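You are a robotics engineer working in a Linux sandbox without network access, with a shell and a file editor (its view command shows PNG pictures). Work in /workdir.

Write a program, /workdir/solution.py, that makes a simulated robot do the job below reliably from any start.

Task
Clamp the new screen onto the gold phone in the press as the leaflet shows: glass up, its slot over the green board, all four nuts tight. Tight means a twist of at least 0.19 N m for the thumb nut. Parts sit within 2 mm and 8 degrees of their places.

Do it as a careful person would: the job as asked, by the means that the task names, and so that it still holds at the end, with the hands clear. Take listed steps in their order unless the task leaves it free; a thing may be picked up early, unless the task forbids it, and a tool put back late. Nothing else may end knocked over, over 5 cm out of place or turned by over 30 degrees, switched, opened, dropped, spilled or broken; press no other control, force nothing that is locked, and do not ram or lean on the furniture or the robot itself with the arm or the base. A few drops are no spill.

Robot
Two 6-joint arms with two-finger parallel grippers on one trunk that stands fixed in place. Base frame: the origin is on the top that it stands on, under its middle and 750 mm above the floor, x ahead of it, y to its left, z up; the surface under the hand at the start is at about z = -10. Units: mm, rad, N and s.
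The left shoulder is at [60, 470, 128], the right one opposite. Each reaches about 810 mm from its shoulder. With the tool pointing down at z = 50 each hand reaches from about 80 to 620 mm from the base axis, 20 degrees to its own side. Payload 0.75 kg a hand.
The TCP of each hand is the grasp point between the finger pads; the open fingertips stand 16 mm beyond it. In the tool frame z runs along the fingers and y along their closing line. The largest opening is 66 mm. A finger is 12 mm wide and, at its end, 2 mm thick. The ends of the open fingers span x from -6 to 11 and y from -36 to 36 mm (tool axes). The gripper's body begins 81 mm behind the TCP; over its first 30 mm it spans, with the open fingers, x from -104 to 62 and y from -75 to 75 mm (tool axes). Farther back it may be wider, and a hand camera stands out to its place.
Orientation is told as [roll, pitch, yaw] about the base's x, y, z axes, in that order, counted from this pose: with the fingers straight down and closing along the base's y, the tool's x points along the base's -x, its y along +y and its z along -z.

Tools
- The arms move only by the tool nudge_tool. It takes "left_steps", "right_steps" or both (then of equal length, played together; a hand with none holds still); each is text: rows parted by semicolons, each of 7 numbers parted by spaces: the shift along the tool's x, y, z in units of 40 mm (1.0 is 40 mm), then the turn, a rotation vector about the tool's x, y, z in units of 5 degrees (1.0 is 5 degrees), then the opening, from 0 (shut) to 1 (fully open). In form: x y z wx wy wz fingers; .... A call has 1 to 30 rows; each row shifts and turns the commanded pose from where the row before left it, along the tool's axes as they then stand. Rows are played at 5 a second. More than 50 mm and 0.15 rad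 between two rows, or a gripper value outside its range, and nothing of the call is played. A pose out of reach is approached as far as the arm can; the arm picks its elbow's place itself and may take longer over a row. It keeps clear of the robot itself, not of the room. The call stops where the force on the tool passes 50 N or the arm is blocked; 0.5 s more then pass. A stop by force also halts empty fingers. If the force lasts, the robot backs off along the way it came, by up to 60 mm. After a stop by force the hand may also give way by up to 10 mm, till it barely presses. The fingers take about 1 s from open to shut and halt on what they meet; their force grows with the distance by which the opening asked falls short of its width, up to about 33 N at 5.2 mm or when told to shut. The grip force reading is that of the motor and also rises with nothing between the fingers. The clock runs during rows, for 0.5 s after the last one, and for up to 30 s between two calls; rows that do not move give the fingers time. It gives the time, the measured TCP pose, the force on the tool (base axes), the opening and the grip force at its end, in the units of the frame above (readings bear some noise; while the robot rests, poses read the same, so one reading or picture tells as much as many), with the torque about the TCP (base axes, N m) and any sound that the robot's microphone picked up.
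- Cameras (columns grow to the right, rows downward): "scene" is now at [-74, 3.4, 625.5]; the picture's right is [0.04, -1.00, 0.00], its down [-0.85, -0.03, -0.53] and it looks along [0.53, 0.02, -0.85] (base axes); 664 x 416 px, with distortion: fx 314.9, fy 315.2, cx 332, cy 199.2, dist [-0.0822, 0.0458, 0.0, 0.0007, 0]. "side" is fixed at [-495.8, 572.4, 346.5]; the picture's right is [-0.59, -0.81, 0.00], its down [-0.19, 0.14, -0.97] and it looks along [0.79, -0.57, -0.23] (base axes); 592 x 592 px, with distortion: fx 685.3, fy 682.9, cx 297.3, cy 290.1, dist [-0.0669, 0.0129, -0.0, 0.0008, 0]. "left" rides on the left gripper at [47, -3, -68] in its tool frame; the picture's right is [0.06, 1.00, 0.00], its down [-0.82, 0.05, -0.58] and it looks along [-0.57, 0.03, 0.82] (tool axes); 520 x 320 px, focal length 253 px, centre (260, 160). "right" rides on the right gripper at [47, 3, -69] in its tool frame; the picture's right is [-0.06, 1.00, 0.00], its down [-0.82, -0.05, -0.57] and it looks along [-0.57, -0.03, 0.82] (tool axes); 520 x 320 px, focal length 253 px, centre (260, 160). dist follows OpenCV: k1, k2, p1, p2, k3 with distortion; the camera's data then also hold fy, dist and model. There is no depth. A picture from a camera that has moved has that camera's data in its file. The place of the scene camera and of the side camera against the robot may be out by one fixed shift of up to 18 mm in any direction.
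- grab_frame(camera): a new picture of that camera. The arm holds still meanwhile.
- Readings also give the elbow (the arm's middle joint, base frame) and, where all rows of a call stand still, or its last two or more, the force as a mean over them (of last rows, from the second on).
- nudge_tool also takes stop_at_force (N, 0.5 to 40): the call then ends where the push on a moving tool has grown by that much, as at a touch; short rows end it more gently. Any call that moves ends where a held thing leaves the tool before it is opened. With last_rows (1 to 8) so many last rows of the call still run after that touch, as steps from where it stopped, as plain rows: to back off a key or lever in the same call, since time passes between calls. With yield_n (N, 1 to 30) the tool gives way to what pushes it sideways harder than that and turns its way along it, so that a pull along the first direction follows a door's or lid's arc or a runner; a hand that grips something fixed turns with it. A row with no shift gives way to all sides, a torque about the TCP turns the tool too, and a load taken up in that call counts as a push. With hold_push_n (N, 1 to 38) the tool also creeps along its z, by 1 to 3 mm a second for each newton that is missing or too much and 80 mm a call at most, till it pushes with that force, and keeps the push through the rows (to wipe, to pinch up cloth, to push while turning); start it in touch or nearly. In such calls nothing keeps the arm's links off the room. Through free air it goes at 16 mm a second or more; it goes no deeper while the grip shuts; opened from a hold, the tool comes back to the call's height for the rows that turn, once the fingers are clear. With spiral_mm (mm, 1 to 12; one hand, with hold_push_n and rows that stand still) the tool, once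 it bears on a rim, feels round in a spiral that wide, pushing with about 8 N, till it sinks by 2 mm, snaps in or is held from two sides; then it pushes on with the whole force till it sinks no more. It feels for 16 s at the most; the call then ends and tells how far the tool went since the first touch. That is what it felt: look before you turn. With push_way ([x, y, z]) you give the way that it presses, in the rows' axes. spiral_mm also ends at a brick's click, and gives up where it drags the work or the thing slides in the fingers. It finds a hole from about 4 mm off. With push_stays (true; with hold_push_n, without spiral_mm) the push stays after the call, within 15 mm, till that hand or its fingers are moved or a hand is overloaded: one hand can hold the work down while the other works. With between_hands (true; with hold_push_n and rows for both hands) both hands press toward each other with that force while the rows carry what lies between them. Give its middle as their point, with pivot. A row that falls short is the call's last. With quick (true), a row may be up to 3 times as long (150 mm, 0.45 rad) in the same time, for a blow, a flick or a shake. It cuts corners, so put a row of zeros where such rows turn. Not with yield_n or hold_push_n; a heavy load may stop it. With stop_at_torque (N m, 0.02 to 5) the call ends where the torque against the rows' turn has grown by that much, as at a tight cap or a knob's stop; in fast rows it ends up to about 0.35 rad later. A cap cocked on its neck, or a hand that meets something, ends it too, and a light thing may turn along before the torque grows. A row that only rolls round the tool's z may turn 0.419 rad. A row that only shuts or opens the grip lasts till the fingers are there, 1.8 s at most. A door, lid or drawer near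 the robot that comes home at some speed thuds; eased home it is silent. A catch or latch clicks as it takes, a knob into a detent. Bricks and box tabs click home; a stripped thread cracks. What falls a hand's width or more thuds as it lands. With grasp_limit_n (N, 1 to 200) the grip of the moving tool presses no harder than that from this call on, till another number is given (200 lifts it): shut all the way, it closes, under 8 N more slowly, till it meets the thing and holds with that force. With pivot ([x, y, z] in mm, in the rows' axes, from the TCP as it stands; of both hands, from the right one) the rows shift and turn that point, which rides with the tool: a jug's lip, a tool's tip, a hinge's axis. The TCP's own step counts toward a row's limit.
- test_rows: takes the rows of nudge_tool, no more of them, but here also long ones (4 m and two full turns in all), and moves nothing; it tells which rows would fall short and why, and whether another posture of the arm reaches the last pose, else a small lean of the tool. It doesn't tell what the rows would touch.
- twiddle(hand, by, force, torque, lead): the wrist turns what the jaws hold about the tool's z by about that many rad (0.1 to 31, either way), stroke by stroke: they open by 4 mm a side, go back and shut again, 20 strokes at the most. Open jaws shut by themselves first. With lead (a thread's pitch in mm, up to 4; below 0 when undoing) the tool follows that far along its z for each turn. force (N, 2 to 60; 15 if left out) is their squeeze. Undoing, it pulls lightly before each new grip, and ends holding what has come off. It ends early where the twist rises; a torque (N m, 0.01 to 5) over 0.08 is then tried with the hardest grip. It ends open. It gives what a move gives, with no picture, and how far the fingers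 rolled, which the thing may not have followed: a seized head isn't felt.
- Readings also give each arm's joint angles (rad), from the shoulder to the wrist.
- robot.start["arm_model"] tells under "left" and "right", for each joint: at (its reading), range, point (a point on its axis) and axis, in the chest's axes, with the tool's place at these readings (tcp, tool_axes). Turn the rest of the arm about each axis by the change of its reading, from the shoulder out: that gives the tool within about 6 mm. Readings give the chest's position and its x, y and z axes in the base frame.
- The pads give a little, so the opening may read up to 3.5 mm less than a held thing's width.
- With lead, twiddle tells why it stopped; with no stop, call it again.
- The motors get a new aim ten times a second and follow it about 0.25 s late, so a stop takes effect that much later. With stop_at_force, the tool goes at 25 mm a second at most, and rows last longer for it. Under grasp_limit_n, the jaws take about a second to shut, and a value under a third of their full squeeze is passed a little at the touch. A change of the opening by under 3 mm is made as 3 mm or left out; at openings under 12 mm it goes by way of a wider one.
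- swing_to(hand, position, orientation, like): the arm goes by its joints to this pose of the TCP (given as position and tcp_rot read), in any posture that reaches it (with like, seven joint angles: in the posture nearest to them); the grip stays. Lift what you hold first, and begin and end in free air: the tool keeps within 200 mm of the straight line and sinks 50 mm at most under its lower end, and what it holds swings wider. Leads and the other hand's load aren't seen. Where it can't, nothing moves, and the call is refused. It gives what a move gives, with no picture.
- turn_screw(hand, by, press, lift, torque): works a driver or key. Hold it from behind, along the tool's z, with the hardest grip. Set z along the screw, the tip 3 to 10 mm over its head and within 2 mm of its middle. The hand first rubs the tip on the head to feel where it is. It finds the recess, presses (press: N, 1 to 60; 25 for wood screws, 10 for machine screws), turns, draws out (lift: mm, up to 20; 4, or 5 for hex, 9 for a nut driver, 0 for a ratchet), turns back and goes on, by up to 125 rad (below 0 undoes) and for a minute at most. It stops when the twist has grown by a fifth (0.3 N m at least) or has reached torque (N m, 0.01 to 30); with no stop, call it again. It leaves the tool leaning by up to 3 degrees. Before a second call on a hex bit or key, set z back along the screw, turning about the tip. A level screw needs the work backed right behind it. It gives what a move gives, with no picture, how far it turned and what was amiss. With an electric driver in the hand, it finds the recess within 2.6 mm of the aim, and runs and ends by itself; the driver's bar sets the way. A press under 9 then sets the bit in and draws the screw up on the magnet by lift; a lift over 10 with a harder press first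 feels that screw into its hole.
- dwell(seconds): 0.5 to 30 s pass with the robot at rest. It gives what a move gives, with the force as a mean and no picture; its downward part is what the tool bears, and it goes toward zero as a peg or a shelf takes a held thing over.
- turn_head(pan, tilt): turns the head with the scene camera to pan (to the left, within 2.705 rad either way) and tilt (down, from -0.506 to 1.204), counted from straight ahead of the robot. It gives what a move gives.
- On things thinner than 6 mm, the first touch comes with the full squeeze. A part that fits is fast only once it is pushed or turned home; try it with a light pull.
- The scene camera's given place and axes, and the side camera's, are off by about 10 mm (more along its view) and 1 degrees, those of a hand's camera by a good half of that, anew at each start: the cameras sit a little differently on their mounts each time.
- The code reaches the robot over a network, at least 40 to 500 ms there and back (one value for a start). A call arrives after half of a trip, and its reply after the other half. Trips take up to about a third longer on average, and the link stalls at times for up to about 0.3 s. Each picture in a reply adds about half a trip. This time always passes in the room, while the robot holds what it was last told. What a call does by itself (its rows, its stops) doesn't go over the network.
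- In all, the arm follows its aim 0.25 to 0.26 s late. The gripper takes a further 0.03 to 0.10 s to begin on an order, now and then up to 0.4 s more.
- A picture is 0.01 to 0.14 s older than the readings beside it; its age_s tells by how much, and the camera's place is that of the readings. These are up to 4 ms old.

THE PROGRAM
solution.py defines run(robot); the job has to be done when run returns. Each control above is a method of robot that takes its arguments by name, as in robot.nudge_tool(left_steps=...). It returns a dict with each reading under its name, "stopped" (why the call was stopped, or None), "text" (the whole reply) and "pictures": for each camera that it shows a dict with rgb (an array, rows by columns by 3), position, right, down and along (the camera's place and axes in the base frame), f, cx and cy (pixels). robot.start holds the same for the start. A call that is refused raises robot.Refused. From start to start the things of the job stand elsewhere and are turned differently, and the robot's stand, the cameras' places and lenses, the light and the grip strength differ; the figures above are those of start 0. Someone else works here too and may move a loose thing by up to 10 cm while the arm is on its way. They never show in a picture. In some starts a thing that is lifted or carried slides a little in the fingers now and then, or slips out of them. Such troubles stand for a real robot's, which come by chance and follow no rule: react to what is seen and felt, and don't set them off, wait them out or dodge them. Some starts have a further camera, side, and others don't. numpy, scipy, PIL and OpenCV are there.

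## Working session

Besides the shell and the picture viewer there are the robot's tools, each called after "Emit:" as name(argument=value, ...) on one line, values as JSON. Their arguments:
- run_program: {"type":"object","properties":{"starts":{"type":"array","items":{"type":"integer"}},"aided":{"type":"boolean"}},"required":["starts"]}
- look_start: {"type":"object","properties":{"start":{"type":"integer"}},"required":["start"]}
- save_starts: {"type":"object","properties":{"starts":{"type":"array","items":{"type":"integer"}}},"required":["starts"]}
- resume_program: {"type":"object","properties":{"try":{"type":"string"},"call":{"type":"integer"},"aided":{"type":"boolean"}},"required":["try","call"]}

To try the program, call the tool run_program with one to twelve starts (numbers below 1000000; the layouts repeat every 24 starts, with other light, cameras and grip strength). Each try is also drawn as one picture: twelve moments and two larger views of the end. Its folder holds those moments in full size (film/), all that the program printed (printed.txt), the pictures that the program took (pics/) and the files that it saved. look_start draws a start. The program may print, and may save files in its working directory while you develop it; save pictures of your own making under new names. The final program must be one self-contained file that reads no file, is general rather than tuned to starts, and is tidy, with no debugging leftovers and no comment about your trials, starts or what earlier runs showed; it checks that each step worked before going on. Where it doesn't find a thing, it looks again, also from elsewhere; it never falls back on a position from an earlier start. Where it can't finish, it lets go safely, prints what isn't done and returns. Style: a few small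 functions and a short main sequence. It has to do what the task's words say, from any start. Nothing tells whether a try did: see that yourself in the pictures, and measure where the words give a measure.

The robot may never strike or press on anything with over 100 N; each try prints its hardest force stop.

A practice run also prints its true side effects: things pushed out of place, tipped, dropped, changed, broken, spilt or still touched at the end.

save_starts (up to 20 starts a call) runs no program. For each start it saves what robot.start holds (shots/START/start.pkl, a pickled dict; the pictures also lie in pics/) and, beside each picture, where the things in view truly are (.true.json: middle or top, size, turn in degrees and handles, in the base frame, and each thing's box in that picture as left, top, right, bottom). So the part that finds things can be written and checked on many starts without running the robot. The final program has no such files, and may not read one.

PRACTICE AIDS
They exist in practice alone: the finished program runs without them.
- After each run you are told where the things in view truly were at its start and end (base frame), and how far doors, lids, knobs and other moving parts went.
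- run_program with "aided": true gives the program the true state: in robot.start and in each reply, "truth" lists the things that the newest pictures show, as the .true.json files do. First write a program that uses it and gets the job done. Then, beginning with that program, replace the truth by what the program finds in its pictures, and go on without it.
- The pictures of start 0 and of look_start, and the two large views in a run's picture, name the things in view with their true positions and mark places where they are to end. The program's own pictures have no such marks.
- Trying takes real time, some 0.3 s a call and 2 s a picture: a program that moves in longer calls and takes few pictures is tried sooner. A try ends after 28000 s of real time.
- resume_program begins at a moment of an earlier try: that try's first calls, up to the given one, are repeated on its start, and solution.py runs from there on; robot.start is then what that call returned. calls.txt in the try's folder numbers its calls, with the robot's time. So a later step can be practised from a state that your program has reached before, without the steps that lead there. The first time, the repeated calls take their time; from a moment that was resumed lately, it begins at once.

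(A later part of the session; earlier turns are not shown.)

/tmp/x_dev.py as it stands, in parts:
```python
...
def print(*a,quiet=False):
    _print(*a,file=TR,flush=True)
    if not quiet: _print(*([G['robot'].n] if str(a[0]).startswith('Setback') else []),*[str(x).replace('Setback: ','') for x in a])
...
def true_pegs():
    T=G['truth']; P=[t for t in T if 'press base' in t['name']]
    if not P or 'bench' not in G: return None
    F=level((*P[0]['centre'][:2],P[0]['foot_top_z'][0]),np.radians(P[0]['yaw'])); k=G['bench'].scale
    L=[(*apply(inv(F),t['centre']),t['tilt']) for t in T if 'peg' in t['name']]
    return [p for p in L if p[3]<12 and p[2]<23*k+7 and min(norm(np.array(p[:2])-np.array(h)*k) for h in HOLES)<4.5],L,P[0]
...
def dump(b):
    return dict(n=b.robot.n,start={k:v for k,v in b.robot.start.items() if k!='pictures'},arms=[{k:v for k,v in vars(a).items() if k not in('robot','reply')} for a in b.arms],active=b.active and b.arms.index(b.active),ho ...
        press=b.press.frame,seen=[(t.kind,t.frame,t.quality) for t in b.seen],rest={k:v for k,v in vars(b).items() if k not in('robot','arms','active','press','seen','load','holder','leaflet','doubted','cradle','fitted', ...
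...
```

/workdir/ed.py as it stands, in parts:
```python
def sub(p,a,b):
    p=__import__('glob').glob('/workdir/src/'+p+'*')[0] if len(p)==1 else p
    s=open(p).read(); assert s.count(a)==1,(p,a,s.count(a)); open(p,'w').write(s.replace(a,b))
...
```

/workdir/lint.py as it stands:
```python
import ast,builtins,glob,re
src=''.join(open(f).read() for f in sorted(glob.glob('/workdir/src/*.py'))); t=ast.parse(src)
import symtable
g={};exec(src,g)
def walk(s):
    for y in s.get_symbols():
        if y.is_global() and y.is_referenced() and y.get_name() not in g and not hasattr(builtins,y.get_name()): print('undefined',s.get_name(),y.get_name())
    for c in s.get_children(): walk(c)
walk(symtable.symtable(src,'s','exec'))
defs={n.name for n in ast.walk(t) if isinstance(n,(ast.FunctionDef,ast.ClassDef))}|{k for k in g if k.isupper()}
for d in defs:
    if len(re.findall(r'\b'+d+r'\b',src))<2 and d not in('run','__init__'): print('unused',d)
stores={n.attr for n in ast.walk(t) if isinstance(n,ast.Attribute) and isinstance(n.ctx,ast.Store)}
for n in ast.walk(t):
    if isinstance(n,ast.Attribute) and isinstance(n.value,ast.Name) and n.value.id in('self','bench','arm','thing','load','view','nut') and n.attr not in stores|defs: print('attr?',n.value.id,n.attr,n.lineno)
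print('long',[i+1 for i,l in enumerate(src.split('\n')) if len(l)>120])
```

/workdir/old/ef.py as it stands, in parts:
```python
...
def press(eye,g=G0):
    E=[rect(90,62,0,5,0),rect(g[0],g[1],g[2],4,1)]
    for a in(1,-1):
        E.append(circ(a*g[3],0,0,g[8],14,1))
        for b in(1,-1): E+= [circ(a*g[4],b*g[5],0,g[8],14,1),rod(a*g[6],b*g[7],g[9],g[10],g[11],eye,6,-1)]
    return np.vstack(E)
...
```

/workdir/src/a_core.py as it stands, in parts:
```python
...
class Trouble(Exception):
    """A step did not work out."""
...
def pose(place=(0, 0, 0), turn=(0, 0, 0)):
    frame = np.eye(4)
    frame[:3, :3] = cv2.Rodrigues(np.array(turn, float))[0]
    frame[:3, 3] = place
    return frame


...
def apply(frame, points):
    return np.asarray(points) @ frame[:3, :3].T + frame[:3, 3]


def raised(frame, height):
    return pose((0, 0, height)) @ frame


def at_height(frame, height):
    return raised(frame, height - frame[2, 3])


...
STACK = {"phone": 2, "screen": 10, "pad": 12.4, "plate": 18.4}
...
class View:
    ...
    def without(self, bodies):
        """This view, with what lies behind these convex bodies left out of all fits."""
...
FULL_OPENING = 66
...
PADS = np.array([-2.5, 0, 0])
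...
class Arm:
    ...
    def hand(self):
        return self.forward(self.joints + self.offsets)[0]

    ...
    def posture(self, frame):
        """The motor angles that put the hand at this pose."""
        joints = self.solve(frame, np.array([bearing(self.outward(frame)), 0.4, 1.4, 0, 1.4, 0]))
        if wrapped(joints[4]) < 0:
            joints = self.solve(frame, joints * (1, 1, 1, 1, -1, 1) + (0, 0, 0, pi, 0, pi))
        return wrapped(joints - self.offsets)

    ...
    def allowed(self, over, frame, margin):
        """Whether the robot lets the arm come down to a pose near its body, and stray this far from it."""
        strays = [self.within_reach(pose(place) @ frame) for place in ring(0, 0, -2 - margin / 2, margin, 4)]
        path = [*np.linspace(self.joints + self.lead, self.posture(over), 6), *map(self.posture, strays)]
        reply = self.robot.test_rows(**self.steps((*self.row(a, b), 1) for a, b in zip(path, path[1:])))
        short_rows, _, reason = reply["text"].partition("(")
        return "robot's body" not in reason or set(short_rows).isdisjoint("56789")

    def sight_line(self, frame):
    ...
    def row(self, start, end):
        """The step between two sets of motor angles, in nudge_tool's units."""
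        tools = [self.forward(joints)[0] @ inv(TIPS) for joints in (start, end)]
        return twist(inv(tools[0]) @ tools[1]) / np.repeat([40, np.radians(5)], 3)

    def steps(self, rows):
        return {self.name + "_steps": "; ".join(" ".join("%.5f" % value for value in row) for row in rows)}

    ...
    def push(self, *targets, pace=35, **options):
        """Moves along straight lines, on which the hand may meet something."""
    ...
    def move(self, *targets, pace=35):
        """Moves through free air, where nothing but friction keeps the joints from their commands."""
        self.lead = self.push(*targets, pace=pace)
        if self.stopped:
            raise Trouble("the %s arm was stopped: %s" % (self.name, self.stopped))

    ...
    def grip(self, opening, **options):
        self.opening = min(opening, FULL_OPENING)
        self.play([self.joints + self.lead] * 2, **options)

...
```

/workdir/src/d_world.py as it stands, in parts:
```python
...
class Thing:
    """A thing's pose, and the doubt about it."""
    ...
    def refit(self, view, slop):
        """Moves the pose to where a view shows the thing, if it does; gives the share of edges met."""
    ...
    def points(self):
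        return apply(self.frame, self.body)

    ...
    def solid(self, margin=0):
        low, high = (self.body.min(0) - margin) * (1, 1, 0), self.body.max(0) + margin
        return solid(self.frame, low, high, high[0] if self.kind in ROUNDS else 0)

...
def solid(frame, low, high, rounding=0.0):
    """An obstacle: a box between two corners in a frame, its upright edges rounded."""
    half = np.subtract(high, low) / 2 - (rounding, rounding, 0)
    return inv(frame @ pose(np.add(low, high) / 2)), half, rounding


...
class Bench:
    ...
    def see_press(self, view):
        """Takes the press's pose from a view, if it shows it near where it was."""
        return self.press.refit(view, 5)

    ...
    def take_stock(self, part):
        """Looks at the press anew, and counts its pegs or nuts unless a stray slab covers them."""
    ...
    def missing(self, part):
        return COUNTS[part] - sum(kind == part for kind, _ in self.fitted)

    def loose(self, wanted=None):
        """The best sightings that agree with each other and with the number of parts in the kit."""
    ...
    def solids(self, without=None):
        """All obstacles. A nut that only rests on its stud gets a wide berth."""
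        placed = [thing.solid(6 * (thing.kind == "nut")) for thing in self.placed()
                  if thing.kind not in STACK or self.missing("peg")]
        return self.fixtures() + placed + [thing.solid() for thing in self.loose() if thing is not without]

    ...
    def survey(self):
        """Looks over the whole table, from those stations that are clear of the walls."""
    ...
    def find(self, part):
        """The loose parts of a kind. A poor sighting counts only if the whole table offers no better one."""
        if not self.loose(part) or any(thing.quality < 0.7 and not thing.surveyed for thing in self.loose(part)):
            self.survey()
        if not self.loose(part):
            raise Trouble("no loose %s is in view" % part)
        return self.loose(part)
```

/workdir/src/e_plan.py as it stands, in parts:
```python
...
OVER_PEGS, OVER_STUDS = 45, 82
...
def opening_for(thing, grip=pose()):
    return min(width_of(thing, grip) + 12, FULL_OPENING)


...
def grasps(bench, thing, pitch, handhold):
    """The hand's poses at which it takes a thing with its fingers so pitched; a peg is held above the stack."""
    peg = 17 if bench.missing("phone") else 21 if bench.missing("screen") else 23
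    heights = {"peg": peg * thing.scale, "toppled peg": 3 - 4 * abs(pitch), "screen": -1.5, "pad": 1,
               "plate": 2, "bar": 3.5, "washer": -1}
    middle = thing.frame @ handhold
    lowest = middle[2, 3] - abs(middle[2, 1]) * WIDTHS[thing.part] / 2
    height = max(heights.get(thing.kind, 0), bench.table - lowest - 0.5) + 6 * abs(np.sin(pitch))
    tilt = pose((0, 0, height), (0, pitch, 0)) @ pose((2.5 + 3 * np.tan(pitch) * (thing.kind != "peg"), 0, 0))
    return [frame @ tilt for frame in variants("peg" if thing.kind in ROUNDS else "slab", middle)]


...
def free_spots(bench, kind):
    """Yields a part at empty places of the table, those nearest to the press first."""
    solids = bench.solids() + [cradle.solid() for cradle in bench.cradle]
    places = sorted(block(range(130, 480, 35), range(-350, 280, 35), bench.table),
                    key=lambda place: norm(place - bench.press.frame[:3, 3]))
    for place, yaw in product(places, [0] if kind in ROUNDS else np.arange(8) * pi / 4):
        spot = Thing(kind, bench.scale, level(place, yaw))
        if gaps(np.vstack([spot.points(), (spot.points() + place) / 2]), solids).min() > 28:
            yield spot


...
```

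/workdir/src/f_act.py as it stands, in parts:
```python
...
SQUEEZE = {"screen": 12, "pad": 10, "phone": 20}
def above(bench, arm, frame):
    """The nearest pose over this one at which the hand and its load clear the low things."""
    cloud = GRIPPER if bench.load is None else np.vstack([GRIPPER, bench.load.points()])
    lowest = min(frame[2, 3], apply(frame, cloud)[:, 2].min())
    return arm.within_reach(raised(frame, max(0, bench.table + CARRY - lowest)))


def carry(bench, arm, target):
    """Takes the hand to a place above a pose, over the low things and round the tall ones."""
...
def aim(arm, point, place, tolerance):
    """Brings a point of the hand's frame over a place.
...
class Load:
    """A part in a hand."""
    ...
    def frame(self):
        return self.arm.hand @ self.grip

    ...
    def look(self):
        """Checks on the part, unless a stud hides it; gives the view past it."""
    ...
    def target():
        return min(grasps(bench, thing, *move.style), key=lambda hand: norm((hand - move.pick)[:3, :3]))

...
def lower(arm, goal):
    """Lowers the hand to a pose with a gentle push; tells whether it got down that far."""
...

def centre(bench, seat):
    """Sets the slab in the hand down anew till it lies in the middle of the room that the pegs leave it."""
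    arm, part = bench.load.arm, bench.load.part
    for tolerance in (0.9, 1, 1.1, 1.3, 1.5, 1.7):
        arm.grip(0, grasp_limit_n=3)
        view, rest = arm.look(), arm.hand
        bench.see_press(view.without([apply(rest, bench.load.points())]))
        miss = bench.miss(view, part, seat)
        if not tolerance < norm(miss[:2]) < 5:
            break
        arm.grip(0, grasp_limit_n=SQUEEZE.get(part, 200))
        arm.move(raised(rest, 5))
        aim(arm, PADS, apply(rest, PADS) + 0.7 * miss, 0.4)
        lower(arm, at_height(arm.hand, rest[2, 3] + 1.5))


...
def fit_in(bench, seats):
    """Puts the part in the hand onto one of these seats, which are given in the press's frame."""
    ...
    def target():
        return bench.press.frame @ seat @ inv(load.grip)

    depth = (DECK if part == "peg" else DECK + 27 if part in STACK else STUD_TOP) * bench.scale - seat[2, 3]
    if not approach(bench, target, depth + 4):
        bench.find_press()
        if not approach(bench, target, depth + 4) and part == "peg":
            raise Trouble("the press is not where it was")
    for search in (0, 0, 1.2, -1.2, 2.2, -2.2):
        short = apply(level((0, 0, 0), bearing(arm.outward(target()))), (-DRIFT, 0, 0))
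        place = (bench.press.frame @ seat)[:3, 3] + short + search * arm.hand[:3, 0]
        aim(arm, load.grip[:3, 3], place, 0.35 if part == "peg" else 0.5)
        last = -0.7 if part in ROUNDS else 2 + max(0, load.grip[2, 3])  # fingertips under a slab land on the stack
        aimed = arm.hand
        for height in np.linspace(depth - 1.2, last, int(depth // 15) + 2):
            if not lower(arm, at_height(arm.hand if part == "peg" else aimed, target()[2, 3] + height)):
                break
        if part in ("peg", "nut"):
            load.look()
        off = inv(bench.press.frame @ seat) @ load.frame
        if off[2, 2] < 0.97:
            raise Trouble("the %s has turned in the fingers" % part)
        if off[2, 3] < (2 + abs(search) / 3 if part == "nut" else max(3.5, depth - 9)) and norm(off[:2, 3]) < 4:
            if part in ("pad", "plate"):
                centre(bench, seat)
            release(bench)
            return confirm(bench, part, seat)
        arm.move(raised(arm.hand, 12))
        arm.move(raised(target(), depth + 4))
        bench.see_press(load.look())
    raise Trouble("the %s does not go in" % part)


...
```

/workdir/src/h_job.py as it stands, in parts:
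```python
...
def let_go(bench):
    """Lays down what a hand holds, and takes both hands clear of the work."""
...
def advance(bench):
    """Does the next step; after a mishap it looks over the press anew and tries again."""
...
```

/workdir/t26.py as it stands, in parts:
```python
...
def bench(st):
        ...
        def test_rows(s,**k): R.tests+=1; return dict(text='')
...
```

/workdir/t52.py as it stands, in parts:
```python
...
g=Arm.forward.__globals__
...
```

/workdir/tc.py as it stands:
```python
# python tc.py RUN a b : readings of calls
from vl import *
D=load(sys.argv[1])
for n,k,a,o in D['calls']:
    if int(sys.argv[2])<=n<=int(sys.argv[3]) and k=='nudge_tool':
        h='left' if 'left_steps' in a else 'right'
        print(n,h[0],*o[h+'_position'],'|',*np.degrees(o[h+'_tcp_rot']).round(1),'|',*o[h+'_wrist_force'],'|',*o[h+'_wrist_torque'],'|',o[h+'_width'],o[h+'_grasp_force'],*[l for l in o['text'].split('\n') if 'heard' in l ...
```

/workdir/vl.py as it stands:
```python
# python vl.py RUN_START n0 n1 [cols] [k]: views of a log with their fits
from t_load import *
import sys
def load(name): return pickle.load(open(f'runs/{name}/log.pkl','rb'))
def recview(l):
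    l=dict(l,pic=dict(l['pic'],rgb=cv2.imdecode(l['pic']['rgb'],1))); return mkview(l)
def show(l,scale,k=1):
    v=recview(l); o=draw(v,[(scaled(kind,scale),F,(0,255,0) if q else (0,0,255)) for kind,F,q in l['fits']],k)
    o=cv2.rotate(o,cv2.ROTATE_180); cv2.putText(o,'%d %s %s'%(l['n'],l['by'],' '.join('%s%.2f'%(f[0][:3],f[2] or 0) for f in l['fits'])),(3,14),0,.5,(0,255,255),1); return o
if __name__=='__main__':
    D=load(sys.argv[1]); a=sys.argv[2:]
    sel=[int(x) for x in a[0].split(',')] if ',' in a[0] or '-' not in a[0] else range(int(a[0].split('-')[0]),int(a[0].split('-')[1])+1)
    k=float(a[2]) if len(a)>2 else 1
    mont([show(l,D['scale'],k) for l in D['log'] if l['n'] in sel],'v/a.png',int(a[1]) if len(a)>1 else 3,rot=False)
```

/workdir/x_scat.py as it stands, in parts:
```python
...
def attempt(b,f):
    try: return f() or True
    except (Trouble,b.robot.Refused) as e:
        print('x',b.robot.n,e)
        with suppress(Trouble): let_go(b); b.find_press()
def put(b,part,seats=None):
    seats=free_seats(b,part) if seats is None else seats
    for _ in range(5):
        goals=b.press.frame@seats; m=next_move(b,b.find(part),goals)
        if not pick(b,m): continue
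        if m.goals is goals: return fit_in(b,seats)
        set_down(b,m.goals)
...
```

```bash
cd /workdir && cat ed.py && cat > p19.py <<'E'
from ed import *
sub('e',"""    height = max(heights.get(thing.kind, 0), bench.table - lowest - 0.5) + 6 * abs(np.sin(pitch))
""","""    height = max(heights.get(thing.kind, 0) + 6 * abs(np.sin(pitch)), bench.table - lowest - 0.5 + 10 * abs(pitch))
""")
sub('e',"""                    key=lambda place: norm(place - bench.press.frame[:3, 3]))""",
"""                    key=lambda place: norm(place - bench.press.frame[:3, 3]) + 3 * max(0, 235 - place[0]))""")
sub('e','those nearest to the press first."""','first those near the press and far from the mast."""')
sub('a',"""        path = [*np.linspace(self.joints + self.lead, self.posture(over), 6), *map(self.posture, strays)]
        reply = self.robot.test_rows(**self.steps((*self.row(a, b), 1) for a, b in zip(path, path[1:])))
        short_rows, _, reason = reply["text"].partition("(")
        return "robot's body" not in reason or set(short_rows).isdisjoint("56789")
""","""        with suppress(Trouble):
            path = [*np.linspace(self.joints + self.lead, self.posture(over), 6), *map(self.posture, strays)]
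            reply = self.robot.test_rows(**self.steps((*self.row(a, b), 1) for a, b in zip(path, path[1:])))
            short_rows, _, reason = reply["text"].partition("(")
            return "robot's body" not in reason or set(short_rows).isdisjoint("56789")
        return False
""")
sub('d','''        """All obstacles. A nut that only rests on its stud gets a wide berth."""
        placed = [thing.solid(6 * (thing.kind == "nut")) for thing in self.placed()''',
'''        """All obstacles. A nut that only rests on its stud gets a wide berth; fingers may brush the stack."""
        placed = [thing.solid(6 * (thing.kind == "nut") - 2 * (thing.kind in STACK)) for thing in self.placed()''')
sub('d','''        if not self.loose(part) or any(thing.quality < 0.7 and not thing.surveyed for thing in self.loose(part)):
            self.survey()
        if not self.loose(part):
            raise Trouble("no loose %s is in view" % part)
        return self.loose(part)
''','''        def trusted():
            return [thing for thing in self.loose(part) if thing.quality > 0.7 or thing.surveyed]

        if not trusted():
            self.survey()
        if not trusted():
            raise Trouble("no loose %s is in view" % part)
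        return trusted()
''')
E
python p19.py; grep -E "TROUBLE|^x|cost" runs/059_start25/trace.txt | head -8; ./tt 059_start50 1196 1206; ./tt 059_start55 440 452 | grep -v trim
```

```text
def sub(p,a,b):
    p=__import__('glob').glob('/workdir/src/'+p+'*')[0] if len(p)==1 else p
    s=open(p).read(); assert s.count(a)==1,(p,a,s.count(a)); open(p,'w').write(s.replace(a,b))
def between(p,a,b,new):
    p=__import__('glob').glob('/workdir/src/'+p+'*')[0] if len(p)==1 else p
    s=open(p).read(); i=s.index(a); j=s.index(b,i+1) if b else len(s); open(p,'w').write(s[:i]+new+s[j:])
   86 nut [ 367. -108.] q0.98 right 0 [0. 0. 0.] cost 0.5 
x 119 a pose is out of the left arm's reach
x 129 a pose is out of the left arm's reach
x 139 a pose is out of the left arm's reach
x 236 a pose is out of the left arm's reach
x 326 a pose is out of the left arm's reach
 1196 trim [-0. -1.3] moved [-0.3 -2. ]
 1198 trim [0.1 0.4] moved [-0. 0.]
 1199 lower z29.1 [ 0.3 1.1 2.4 0.2 0. -0.1] F [-0.3 2.4 3.5]
 1200 lower z21.3 [-0.2 1.1 2.6 0.1 -0. 0.1] F [-0.3 5.5 7.2]
 1201 lower z19.3 [-0.2 1.1 4.6 0.2 -0.1 0.2] F [-0.1 7.5 9.4]
 1202 load 0.92 [ -3. -0.2 -19.4] pitch -0.6
 1203 grip 10.4 6.0
 !! stopped 1204 row 1 (right hand): the force on the tool passed its limit at 50 N (the reading
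 1204 grip 22.4 0.0
 1205 move z86.0 [ 0.3 -0.9 -1.7 -0.2 0.1 -0.1] F [-0.1 -1.5 -5.4]
 1206 grip 65.8 0.1
 REL 1206 on press hand tilt 0.01 mine 0 true 0 [ 4.5 -2.5 0.5] -> (0, 1)
 440 lower z43.3 [-0.5 0.4 0.2 0. 0.2 0.3] F [0.1 0.8 2.2]
 441 lower z34.5 [ 1.1 3.4 6.1 0.8 -0.1 0. ] F [ 1.6 1.5 10.9]
 442 load 0.96 [ -4.3 -0.7 -32.5] pitch 6.2
 443 move z52.4 [-1.1 -0.6 0.6 -0.1 0.2 0.2] F [ 1.5 -0.3 -4.2]
 444 move z51.0 [ 0.7 -0.2 -0.6 0.1 0. 0.2] F [-3.3 -6.4 -1.4]
 445 load 0.78 0.74 0.77 [ -4.4 -0.7 -32.5] pitch 6.1
 445 refit press 0.97 [-0.2 -0.1 0. -0. 0. -0. ] z-0.3
 448 lower z43.4 [-0.7 1.8 0.9 0.6 0.1 -0. ] F [0.3 1.9 3.1]
 449 lower z34.6 [ 0.9 2.9 2.4 0.9 -0.1 0.2] F [1.9 2.1 3.5]
 450 load 0.85 [ -4.2 -0.6 -32.5] pitch 6.0
EJECT 451 1 -> 0 push<new<move<fit_in [(229, 97, 6, 90), (68, 0, 41, 10), (-338, -60, 6, 90)]
 451 move z49.3 [-0.2 0.5 0.1 0.1 0. 0.2] F [ 1.3 0.4 -5.2]
 452 move z51.1 [ 0.2 0.3 0.7 0.5 0.1 -0.3] F [ 1.9 0.5 -5.3]
```

```bash
cd /workdir && python - <<'E'
from vl import *
D=load('059_start50')
for n,k,a,o in D['calls']:
    if n==1204: print(a); print(o['text'])
E
python tc.py 059_start50 1199 1206; grep -h "stopped" runs/0[2-5]*/trace.txt | sed 's/.*hand)://' | cut -c1-60 | sort | uniq -c; grep -A1 "stopped" runs/0[2-5]*/trace.txt | grep -v stopped | grep -v '^--' | sed 's/  */ /g;s/runs.//;s/.trace.txt//' | cut -c1-70 | awk '{print $1,$2,$3}' | tr '\n' ';'
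```

```text
{'right_steps': '-0.00000 -0.00000 0.00000 -0.00000 0.00000 0.00000 0.34532; -0.00000 -0.00000 0.00000 -0.00000 0.00000 0.00000 0.34532'}
clock: 1483.5
left_position: [304.9, 396.2, 205.1]
left_tcp_rot: [-0.042, -0.04, 0.0]
left_wrist_force: [1.3, 1.1, 0.3]
left_mean force: [5.81, -2.18, 3.14]
left_wrist_torque: [-0.05, 0.07, -0.04]
left_width: 66.0
left_grasp_force: 0.0
left_joint angles: [0.271, -0.37, 0.0, 2.023, 0.03, 1.438, 0.265]
left_elbow: [8.9, 484.0, 429.1]
right_position: [112.6, 36.3, 39.1]
right_tcp_rot: [-0.039, -0.031, 1.208]
right_wrist_force: [-0.2, 2.8, -0.5]
right_mean force: [-1.5, 0.3, 9.49]
right_wrist_torque: [-0.05, 0.04, 0.04]
right_width: 22.4
right_grasp_force: 0.0
right_joint angles: [1.485, 0.618, 0.0, 1.292, -0.049, 1.213, 0.293]
right_elbow: [79.0, -249.1, 338.1]
right joints allow a turn about the tool's z of: [2.618, -1.92]
chest position: [0.2, -0.1, 128.0]
chest axes: [[1.0, 0.0, 0.0], [0.0, 1.0, 0.0], [0.0, 0.0, 1.0]]
head pan, tilt: [0.0, 1.0]
stops so far: 1, the hardest at 50 N
stopped in row 1 (right hand): the force on the tool passed its limit at 50 N (the readings are from after the stop); the commanded pose is now the measured one
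1199 r 114.4 35.5 46.6 | -2.5 -1.7 69.0 | -0.3 2.4 3.5 | -0.1 -0.06 0.09 | 9.8 33.2 5rows
1200 r 114.1 36.6 39.0 | -2.5 -1.8 69.1 | -0.3 5.5 7.2 | -0.2 0.01 -0.11 | 9.8 33.0 5rows
1201 r 114.1 36.6 39.0 | -2.5 -1.9 69.3 | -0.1 7.5 9.4 | -0.33 -0.01 -0.07 | 9.8 32.9 5rows
1203 r 113.9 36.6 39.0 | -2.4 -1.9 69.2 | -0.5 -1.0 8.2 | -0.14 -0.02 0.0 | 10.4 6.0 2rows 3
1204 r 112.6 36.3 39.1 | -2.2 -1.8 69.2 | -0.2 2.8 -0.5 | -0.05 0.04 0.04 | 22.4 0.0 2rows
1205 r 113.4 35.2 99.5 | -2.4 -1.6 68.6 | -0.1 -1.5 -5.4 | 0.12 0.03 0.07 | 22.4 0.1 7rows
1206 r 114.1 35.0 99.5 | -2.7 -1.7 68.7 | 1.1 0.4 -5.7 | 0.0 0.02 0.06 | 65.8 0.1 2rows
      1    !! stopped 562 twiddle the arm has no room for the stroke
      1    !! stopped 578 twiddle the arm has no room for the stroke
      8  the arm was blocked (hand on something outside); the comman
      6  the arm was blocked; the commanded pose is now the measured
      2  the force on the tool passed its limit at 50 N (the reading
      2  the force on the tool passed its limit at 57 N (the reading
      1  the force on the tool passed its limit at 60 N (the reading
      4  the held thing left the tool; the commanded pose is now th
     33  the held thing left the tool; the commanded pose is now the
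      1  the torque grew by the amount asked; the commanded pose is 
      1 m was stopped: %s" % (self.name, self.stopped))
      3 rm was stopped: %s" % (self.name, self.stopped))
020_start17-clock: 1136.3 ;020_start17-clock: 1191.3 ;022_start17-turn roll -2.030;023_start17- 716 grip;023_start17- 736 grip;025_start0- 56 move;025_start0- 57 grip;025_start2- 56 move;025_start2- 57 grip;025_start20- 56 move;025_start20- 57 grip;029_start4- 986 turn;029_start4- 1034 turn;029_start4- 1060 turn;029_start4- 1110 turn;029_start4- 1136 turn;029_start6- 233 grip;029_start8- 420 move;029_start8- 421 move;038_start0- 904 turn;038_start16- 345 move;038_start16- 346 move;038_start2- 444 move;038_start2- 445 move;038_start23- 771 move;038_start23- 772 grip;042_start32- !! note;042_start32- 513 grip;042_start32- 987 turn;042_start36- 816 pick;042_start42- 1887 turn;045_start32- 1571 move;045_start32- 1572 grip;049_start40- 453 move;049_start40- 454 move;049_start61- 331 move;049_start61- 332 move;049_start68- 310 move;049_start68- 311 move;049_start72- 637 move;049_start72- 638 grip;051_start110- 1668 move;051_start110- 1669 grip;051_start51- 1346 move;051_start51- 1347 grip;051_start51- 1384 move;051_start51- 1385 grip;058_start12- 497 move;058_start12-  ;058_start23- 476 grip;058_start55- 582 move;058_start55-  ;058_start8- 494 move;058_start8-  ;058_start9- 548 move;058_start9-  ;059_start50- 1204 grip;
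```

```bash
cd /workdir && python tc.py 029_start6 230 234; python tc.py 042_start32 511 514; python tc.py 058_start23 473 477; cat > t103.py <<'E'
from vl import *
import glob
R=[]
for f in sorted(glob.glob('runs/05[189]_*/log.pkl')):
    C=[c for c in pickle.load(open(f,'rb'))['calls'] if c[1]=='nudge_tool']
    for p,a,b in zip(C,C[1:],C[2:]):
        h='left' if 'left_steps' in a[2] else 'right'
        if a[2].get('grasp_limit_n')==3 and b[3][h+'_width']>a[3][h+'_width']+2:
            R.append((f[5:16],b[0],p[3][h+'_width'],a[3][h+'_width'],a[3][h+'_grasp_force'],a[3][h+'_wrist_force'][2],a[3]['clock']-p[3]['clock'],b[3]['clock']-a[3]['clock'],*b[3].get(h+'_mean force',(0,0,0)),*(np.array(b[3][h+'_position'])-a[3][h+'_position'])))
pickle.dump(R,open('/tmp/R.pkl','wb'))
A=np.array([r[2:] for r in R]); np.set_printoptions(precision=2,suppress=True,linewidth=170)
for m in (A[:,1]<13,A[:,1]>50): print(m.sum()); print(np.percentile(A[m],[2,25,50,75,90,98],axis=0))
ev={'058_start17':407,'058_start23':363,'059_start96':1107,'059_start50':1204,'051_start55':351,'051_start63':432,'051_start49':330,'051_start96':398}
for r in R:
    if ev.get(r[0])==r[1] or r[0]=='051_start50' and 280<r[1]<305: print(r[0],r[1],np.array(r[2:]))
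E
python t103.py
```

```text
230 r 324.8 -42.3 36.0 | 1.2 -7.4 90.8 | 0.7 0.7 3.7 | -0.13 0.13 -0.05 | 10.1 33.1 5rows
232 r 324.3 -42.3 36.8 | 1.4 -7.3 90.8 | -4.3 -4.3 -2.9 | 0.06 -0.09 -0.01 | 10.1 33.2 1rows
233 r 322.0 -41.5 39.2 | 1.2 -7.2 91.3 | -2.0 -2.5 0.2 | 0.05 -0.06 -0.01 | 19.9 0.0 2rows
234 r 320.7 -42.5 91.5 | 1.8 -6.8 91.3 | -0.9 0.3 -5.1 | 0.13 -0.01 0.06 | 23.0 0.0 7rows
512 r 479.8 -397.6 129.8 | 2.9 2.6 -51.3 | 0.5 0.2 -0.3 | 0.03 0.11 0.0 | 0.0 22.1 heard: thud 30rows
513 r 480.3 -396.6 129.8 | 3.0 2.8 -51.4 | 1.6 0.6 0.2 | -0.04 0.11 -0.02 | 11.9 0.1 2rows
514 r 480.3 -396.6 129.8 | 3.0 2.8 -51.4 | 2.3 1.4 1.0 | -0.06 0.14 -0.06 | 11.9 0.1 5rows
473 r 342.9 -23.0 31.5 | 0.6 1.3 83.8 | -4.6 -5.3 0.6 | -0.15 -0.05 -0.11 | 65.9 0.1 5rows
474 r 342.2 -23.8 33.0 | 0.7 1.6 83.8 | -7.4 -9.5 -0.9 | 0.07 -0.08 -0.05 | 65.9 0.1 3rows
476 r 346.2 -23.1 34.2 | 0.4 1.1 83.7 | 4.3 5.4 0.9 | -0.07 0.13 0.01 | 9.7 0.0 2rows 20
477 r 345.9 -23.3 59.9 | 0.6 1.5 83.8 | 1.4 2.0 -4.4 | 0.07 -0.05 0.02 | 0.0 23.4 16rows
235
[[ 9.6  10.4   2.97  1.17  0.9   1.07 -3.62 -6.72 -0.53 -3.26 -2.8  -4.  ]
 [ 9.9  10.9   3.6   3.2   1.2   1.3  -0.82 -1.4   1.07 -0.5  -0.5  -1.4 ]
 [10.3  11.4   3.9   4.6   1.4   1.4   0.05  0.14  2.67 -0.1   0.   -0.3 ]
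 [11.1  12.1   4.2   5.9   1.7   1.7   0.83  1.38  3.63  0.2   0.55  0.  ]
 [11.3  12.2   4.92  7.96  2.    2.    1.49  3.03  4.74  1.1   1.3   0.1 ]
 [11.5  12.43  5.8  10.59  2.3   2.33  2.37  5.65  9.03  3.3   2.06  0.66]]
258
[[54.31 54.67  3.8   0.91  1.    1.   -3.97 -9.55 -1.14 -1.49 -1.59 -2.46]
 [56.6  57.    4.3   3.42  1.1   1.2  -1.17 -2.61  0.63 -0.4  -0.3  -0.5 ]
 [60.5  60.8   4.6   4.75  1.1   1.45 -0.08 -0.14  2.45 -0.1  -0.1  -0.1 ]
 [61.8  62.4   4.88  6.7   1.3   2.    0.89  1.77  3.91  0.3   0.28  0.  ]
 [62.6  63.    5.1   8.83  1.4   2.2   1.3   2.68  6.19  0.7   0.7   0.2 ]
 [63.1  63.4   5.3  10.73  1.99  2.29  2.48  3.8   8.55  1.7   1.1   0.49]]
051_start49 330 [61.   61.5   4.4   9.4   1.1   2.1   0.58  1.57  1.41  0.2   1.    0.7 ]
051_start50 292 [ 9.6  10.4   5.8   9.    1.1   1.1  -0.61 -0.81  8.33  0.   -1.3   0.1 ]
051_start55 351 [60.8  61.2   4.9   2.3   1.1   1.1  -0.08 -0.82  2.89 -0.9  -0.1  -0.1 ]
051_start63 432 [62.6  62.9   4.6   3.2   1.1   1.   -0.08 -0.95  2.65 -0.2  -0.2  -0.3 ]
051_start96 398 [55.5  55.9   4.4   2.3   1.2   1.3  -3.96 -6.67  0.57 -1.4  -2.6  -3.6 ]
058_start17 407 [61.8  62.4   3.8   6.3   1.4   1.5   2.2   2.39  3.47  0.2  -0.9  -0.9 ]
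058_start23 363 [60.8  61.3   5.1   2.4   1.3   1.3   0.66  0.9   2.39  0.2   0.4   0.  ]
059_start50 1204 [ 9.8  10.4   6.    8.2   1.1   0.8  -1.5   0.3   9.49 -1.3  -0.3   0.1 ]
059_start96 1107 [10.3  11.    5.5   9.6   1.5   1.8   3.48 -5.8   1.24  0.2  -0.8   0.3 ]
```

```bash
cd /workdir && cat > p20.py <<'E'
from ed import *
sub('f','''def centre(bench, seat):''','''def rest(arm):
    """Leaves a part that has been set down under a light push; let go from a hard one, it jolts the press."""
    arm.push(raised(arm.hand, -1.5))


def centre(bench, seat):''')
sub('f','''        view, rest = arm.look(), arm.hand
        bench.see_press(view.without([apply(rest, bench.load.points())]))''','''        view, hand = arm.look(), arm.hand
        bench.see_press(view.without([apply(hand, bench.load.points())]))''')
sub('f','''        arm.move(raised(rest, 5))
        aim(arm, PADS, apply(rest, PADS) + 0.7 * miss, 0.4)
        lower(arm, at_height(arm.hand, rest[2, 3] + 1.5))
''','''        arm.move(raised(hand, 5))
        aim(arm, PADS, apply(hand, PADS) + 0.7 * miss, 0.4)
        lower(arm, at_height(arm.hand, hand[2, 3] + 1.5))
        rest(arm)
''')
sub('f','''            if part in ("pad", "plate"):
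                centre(bench, seat)
''','''            if part in STACK:
                lower(arm, at_height(arm.hand, target()[2, 3] + last + 1))
            rest(arm)
            if part in ("pad", "plate"):
                centre(bench, seat)
''')
sub('f','''        place = (bench.press.frame @ seat)[:3, 3] + short + search * arm.hand[:3, 0]
''','''        place = apply(bench.press.frame, seat[:3, 3] * wide) + short + search * arm.hand[:3, 0]
''')
sub('f','''    for search in (0, 0, 1.2, -1.2, 2.2, -2.2):
''','''    wide = (1.007, 1.015, 1) if part == "peg" and not bench.missing("phone") else 1  # clear of the phone's edge
    for search in (0, 0, 1.2, -1.2, 2.2, -2.2):
''')
E
python p20.py; cat > x_cyc.py <<'E'

RNG=np.random.default_rng(); R=[]; G['mode']=1
def state():
    o=true_pegs(); S={k:[(t['centre'],t['tilt']) for t in G['truth'] if k in t['name']][:1] for k in('phone','screen')}
    return o and dict(pegs=np.array(o[1]),seated=len(o[0]),press=(o[2]['centre'],o[2]['yaw']),**S)
_rest=rest
def rest(arm):
    if G['bench'].load.part=='peg' and G['bench'].missing('phone'):
        for d in (4.5,6.5):
            if arm.support<8: arm.push(raised(arm.hand,-d))
    G['pre']=arm.support
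    if G['mode']: _rest(arm)
_rel=release
def release(b):
    l,b.load=b.load,None; arm=l.arm; r=dict(part=l.part,mode=G['mode'],pre=G.get('pre'),n=b.robot.n,cyc=G.get('cyc'),at=(inv(b.press.frame)@l.frame)[:3,3],grip=l.grip[:3,3],s=[],F=[],h=[])
    for ph,f in (('relax',lambda:arm.grip(0,grasp_limit_n=3)),('open',lambda:arm.grip(opening_for(l.thing,l.grip))),('up',lambda:arm.move(raised(arm.hand,max(b.table+OVER_STUDS+4-arm.hand[2,3],35))))):
        G['phase']='%s %s m%d F%.0f'%(l.part,ph,G['mode'],arm.support); f(); r['s'].append(state()); r['F'].append(arm.support); r['h'].append(arm.hand[:3,3])
    G['phase']=''; arm.grip(FULL_OPENING); R.append(r); pickle.dump(R,open('R.pkl','wb')); G['grip']=l.grip; G['rel']=(arm,inv(b.press.frame)@at_height(arm.hand,r['h'][0][2]))
def repick(b,part,arm,rel,g):
    seat=dict(b.fitted)[part]; th=Thing(part,b.scale,b.press.frame@seat); H=b.press.frame@rel
    arm.opening=66; carry(b,arm,H); v=arm.look(); b.see_press(v); th.refit(v,5); g=g.copy(); g[1,3]=0
    arm.move(at_height(th.frame@inv(g),H[2,3]+14)); aim(arm,g[:3,3],th.frame[:3,3],.5); lower(arm,at_height(arm.hand,H[2,3]+1.5)); aim(arm,g[:3,3],th.frame[:3,3],1)
    if arm.hand[2,3]>H[2,3]+3: raise Trouble('regrip high')
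    g[[0,2],3]=(inv(arm.hand)@th.frame)[[0,2],3]; G['phase']='regrip'; arm.grip(0,grasp_limit_n=SQUEEZE[part])
    if arm.width<45: raise Trouble('regrip empty')
    b.fitted=[e for e in b.fitted if e[0]!=part]; b.load=Load(b,arm,th,g); G['phase']='lift'; arm.move(raised(arm.hand,32),pace=3); G['phase']=''
    arm.move(pose((0,120*arm.side,70))@arm.hand); b.load.look(); return np.array([seat])
def clamp(b):
    G['bench']=b
    for part,count,till in (('phone',7,1500),('screen',8,2300)):
        keep=None
        while time.time()-T0<till:
            G['mode']=1; G['cyc']=None
            while len(b.fitted)<count: advance(b); keep=keep or (b.fitted[-1][0]==part and (*G['rel'],G['grip']))
            try:
                if G['npeg']<6: b.take_stock('peg')
                if len(b.fitted)<count: continue
                seats=repick(b,part,*keep); G['mode']=int(RNG.integers(2)); G['cyc']=1; fit_in(b,seats)
            except Trouble as e:
                print('x',b.robot.n,e,quiet=True); G['phase']='x'
                with suppress(Trouble): let_go(b); b.take_stock('peg')
    print('cycles',[(p,sum(r['part']==p for r in R)) for p in('peg','phone','screen')]); G['conf']=[]; raise Halt
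E
./dev "stop=99,limit=2600" x_cyc.py; python lint.py | head; cat t52.py | head -40
```

```text
1960 solution.py
undefined top z
undefined top x
undefined top y
undefined top part
undefined top height
undefined top steep
undefined top turn
undefined top kind
undefined top size
long []
# smoke test of the nut phase with a fake robot
from t26 import *
import t_load
g=Arm.forward.__globals__
def send(s,rows,aim,options):
    s.joints=aim.copy(); s.lead=np.zeros(6); s.width=max(s.opening,25); s.stopped=None; s.support=12*('hold_push_n' in options); N[0]+=1; s.torque=(np.random.choice([.1]*25+[.7]) if len(rows)<5 and s.opening==0 else 0)+.7*(N[0]>500 and s.opening==0)
    if 'hold_push_n' in options: s.joints=s.posture(at_height(s.hand,b.table+DECK))
N=[0]; Arm.send=send; Arm.snap=Arm.look=lambda s:None; Thing.refit=lambda *a:1; Bench.take_stock=lambda *a:print('stock')
for st in range(0,24,3):
    b=bench(st); b.seen=[]; b.fitted=[(p,sized(s,b.scale)) for p in SEATS for s in SEATS[p]]; b.active=b.arms[0]; b.robot.Refused=KeyError; N[0]=0
    g['Bench']=lambda r:b; t0=time.time(); run(b.robot); g['Bench']=Bench; print(st,N,time.time()-t0)
```

```bash
cd /workdir && python - <<'E'
from ed import *
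sub('x_cyc.py',"arm.move(pose((0,120*arm.side,70))@arm.hand)","arm.move(above(b,arm,arm.hand),pose((0,70*arm.side,30))@above(b,arm,arm.hand))")
E
./dev "stop=99,limit=2600" x_cyc.py
```

```text
1960 solution.py
```

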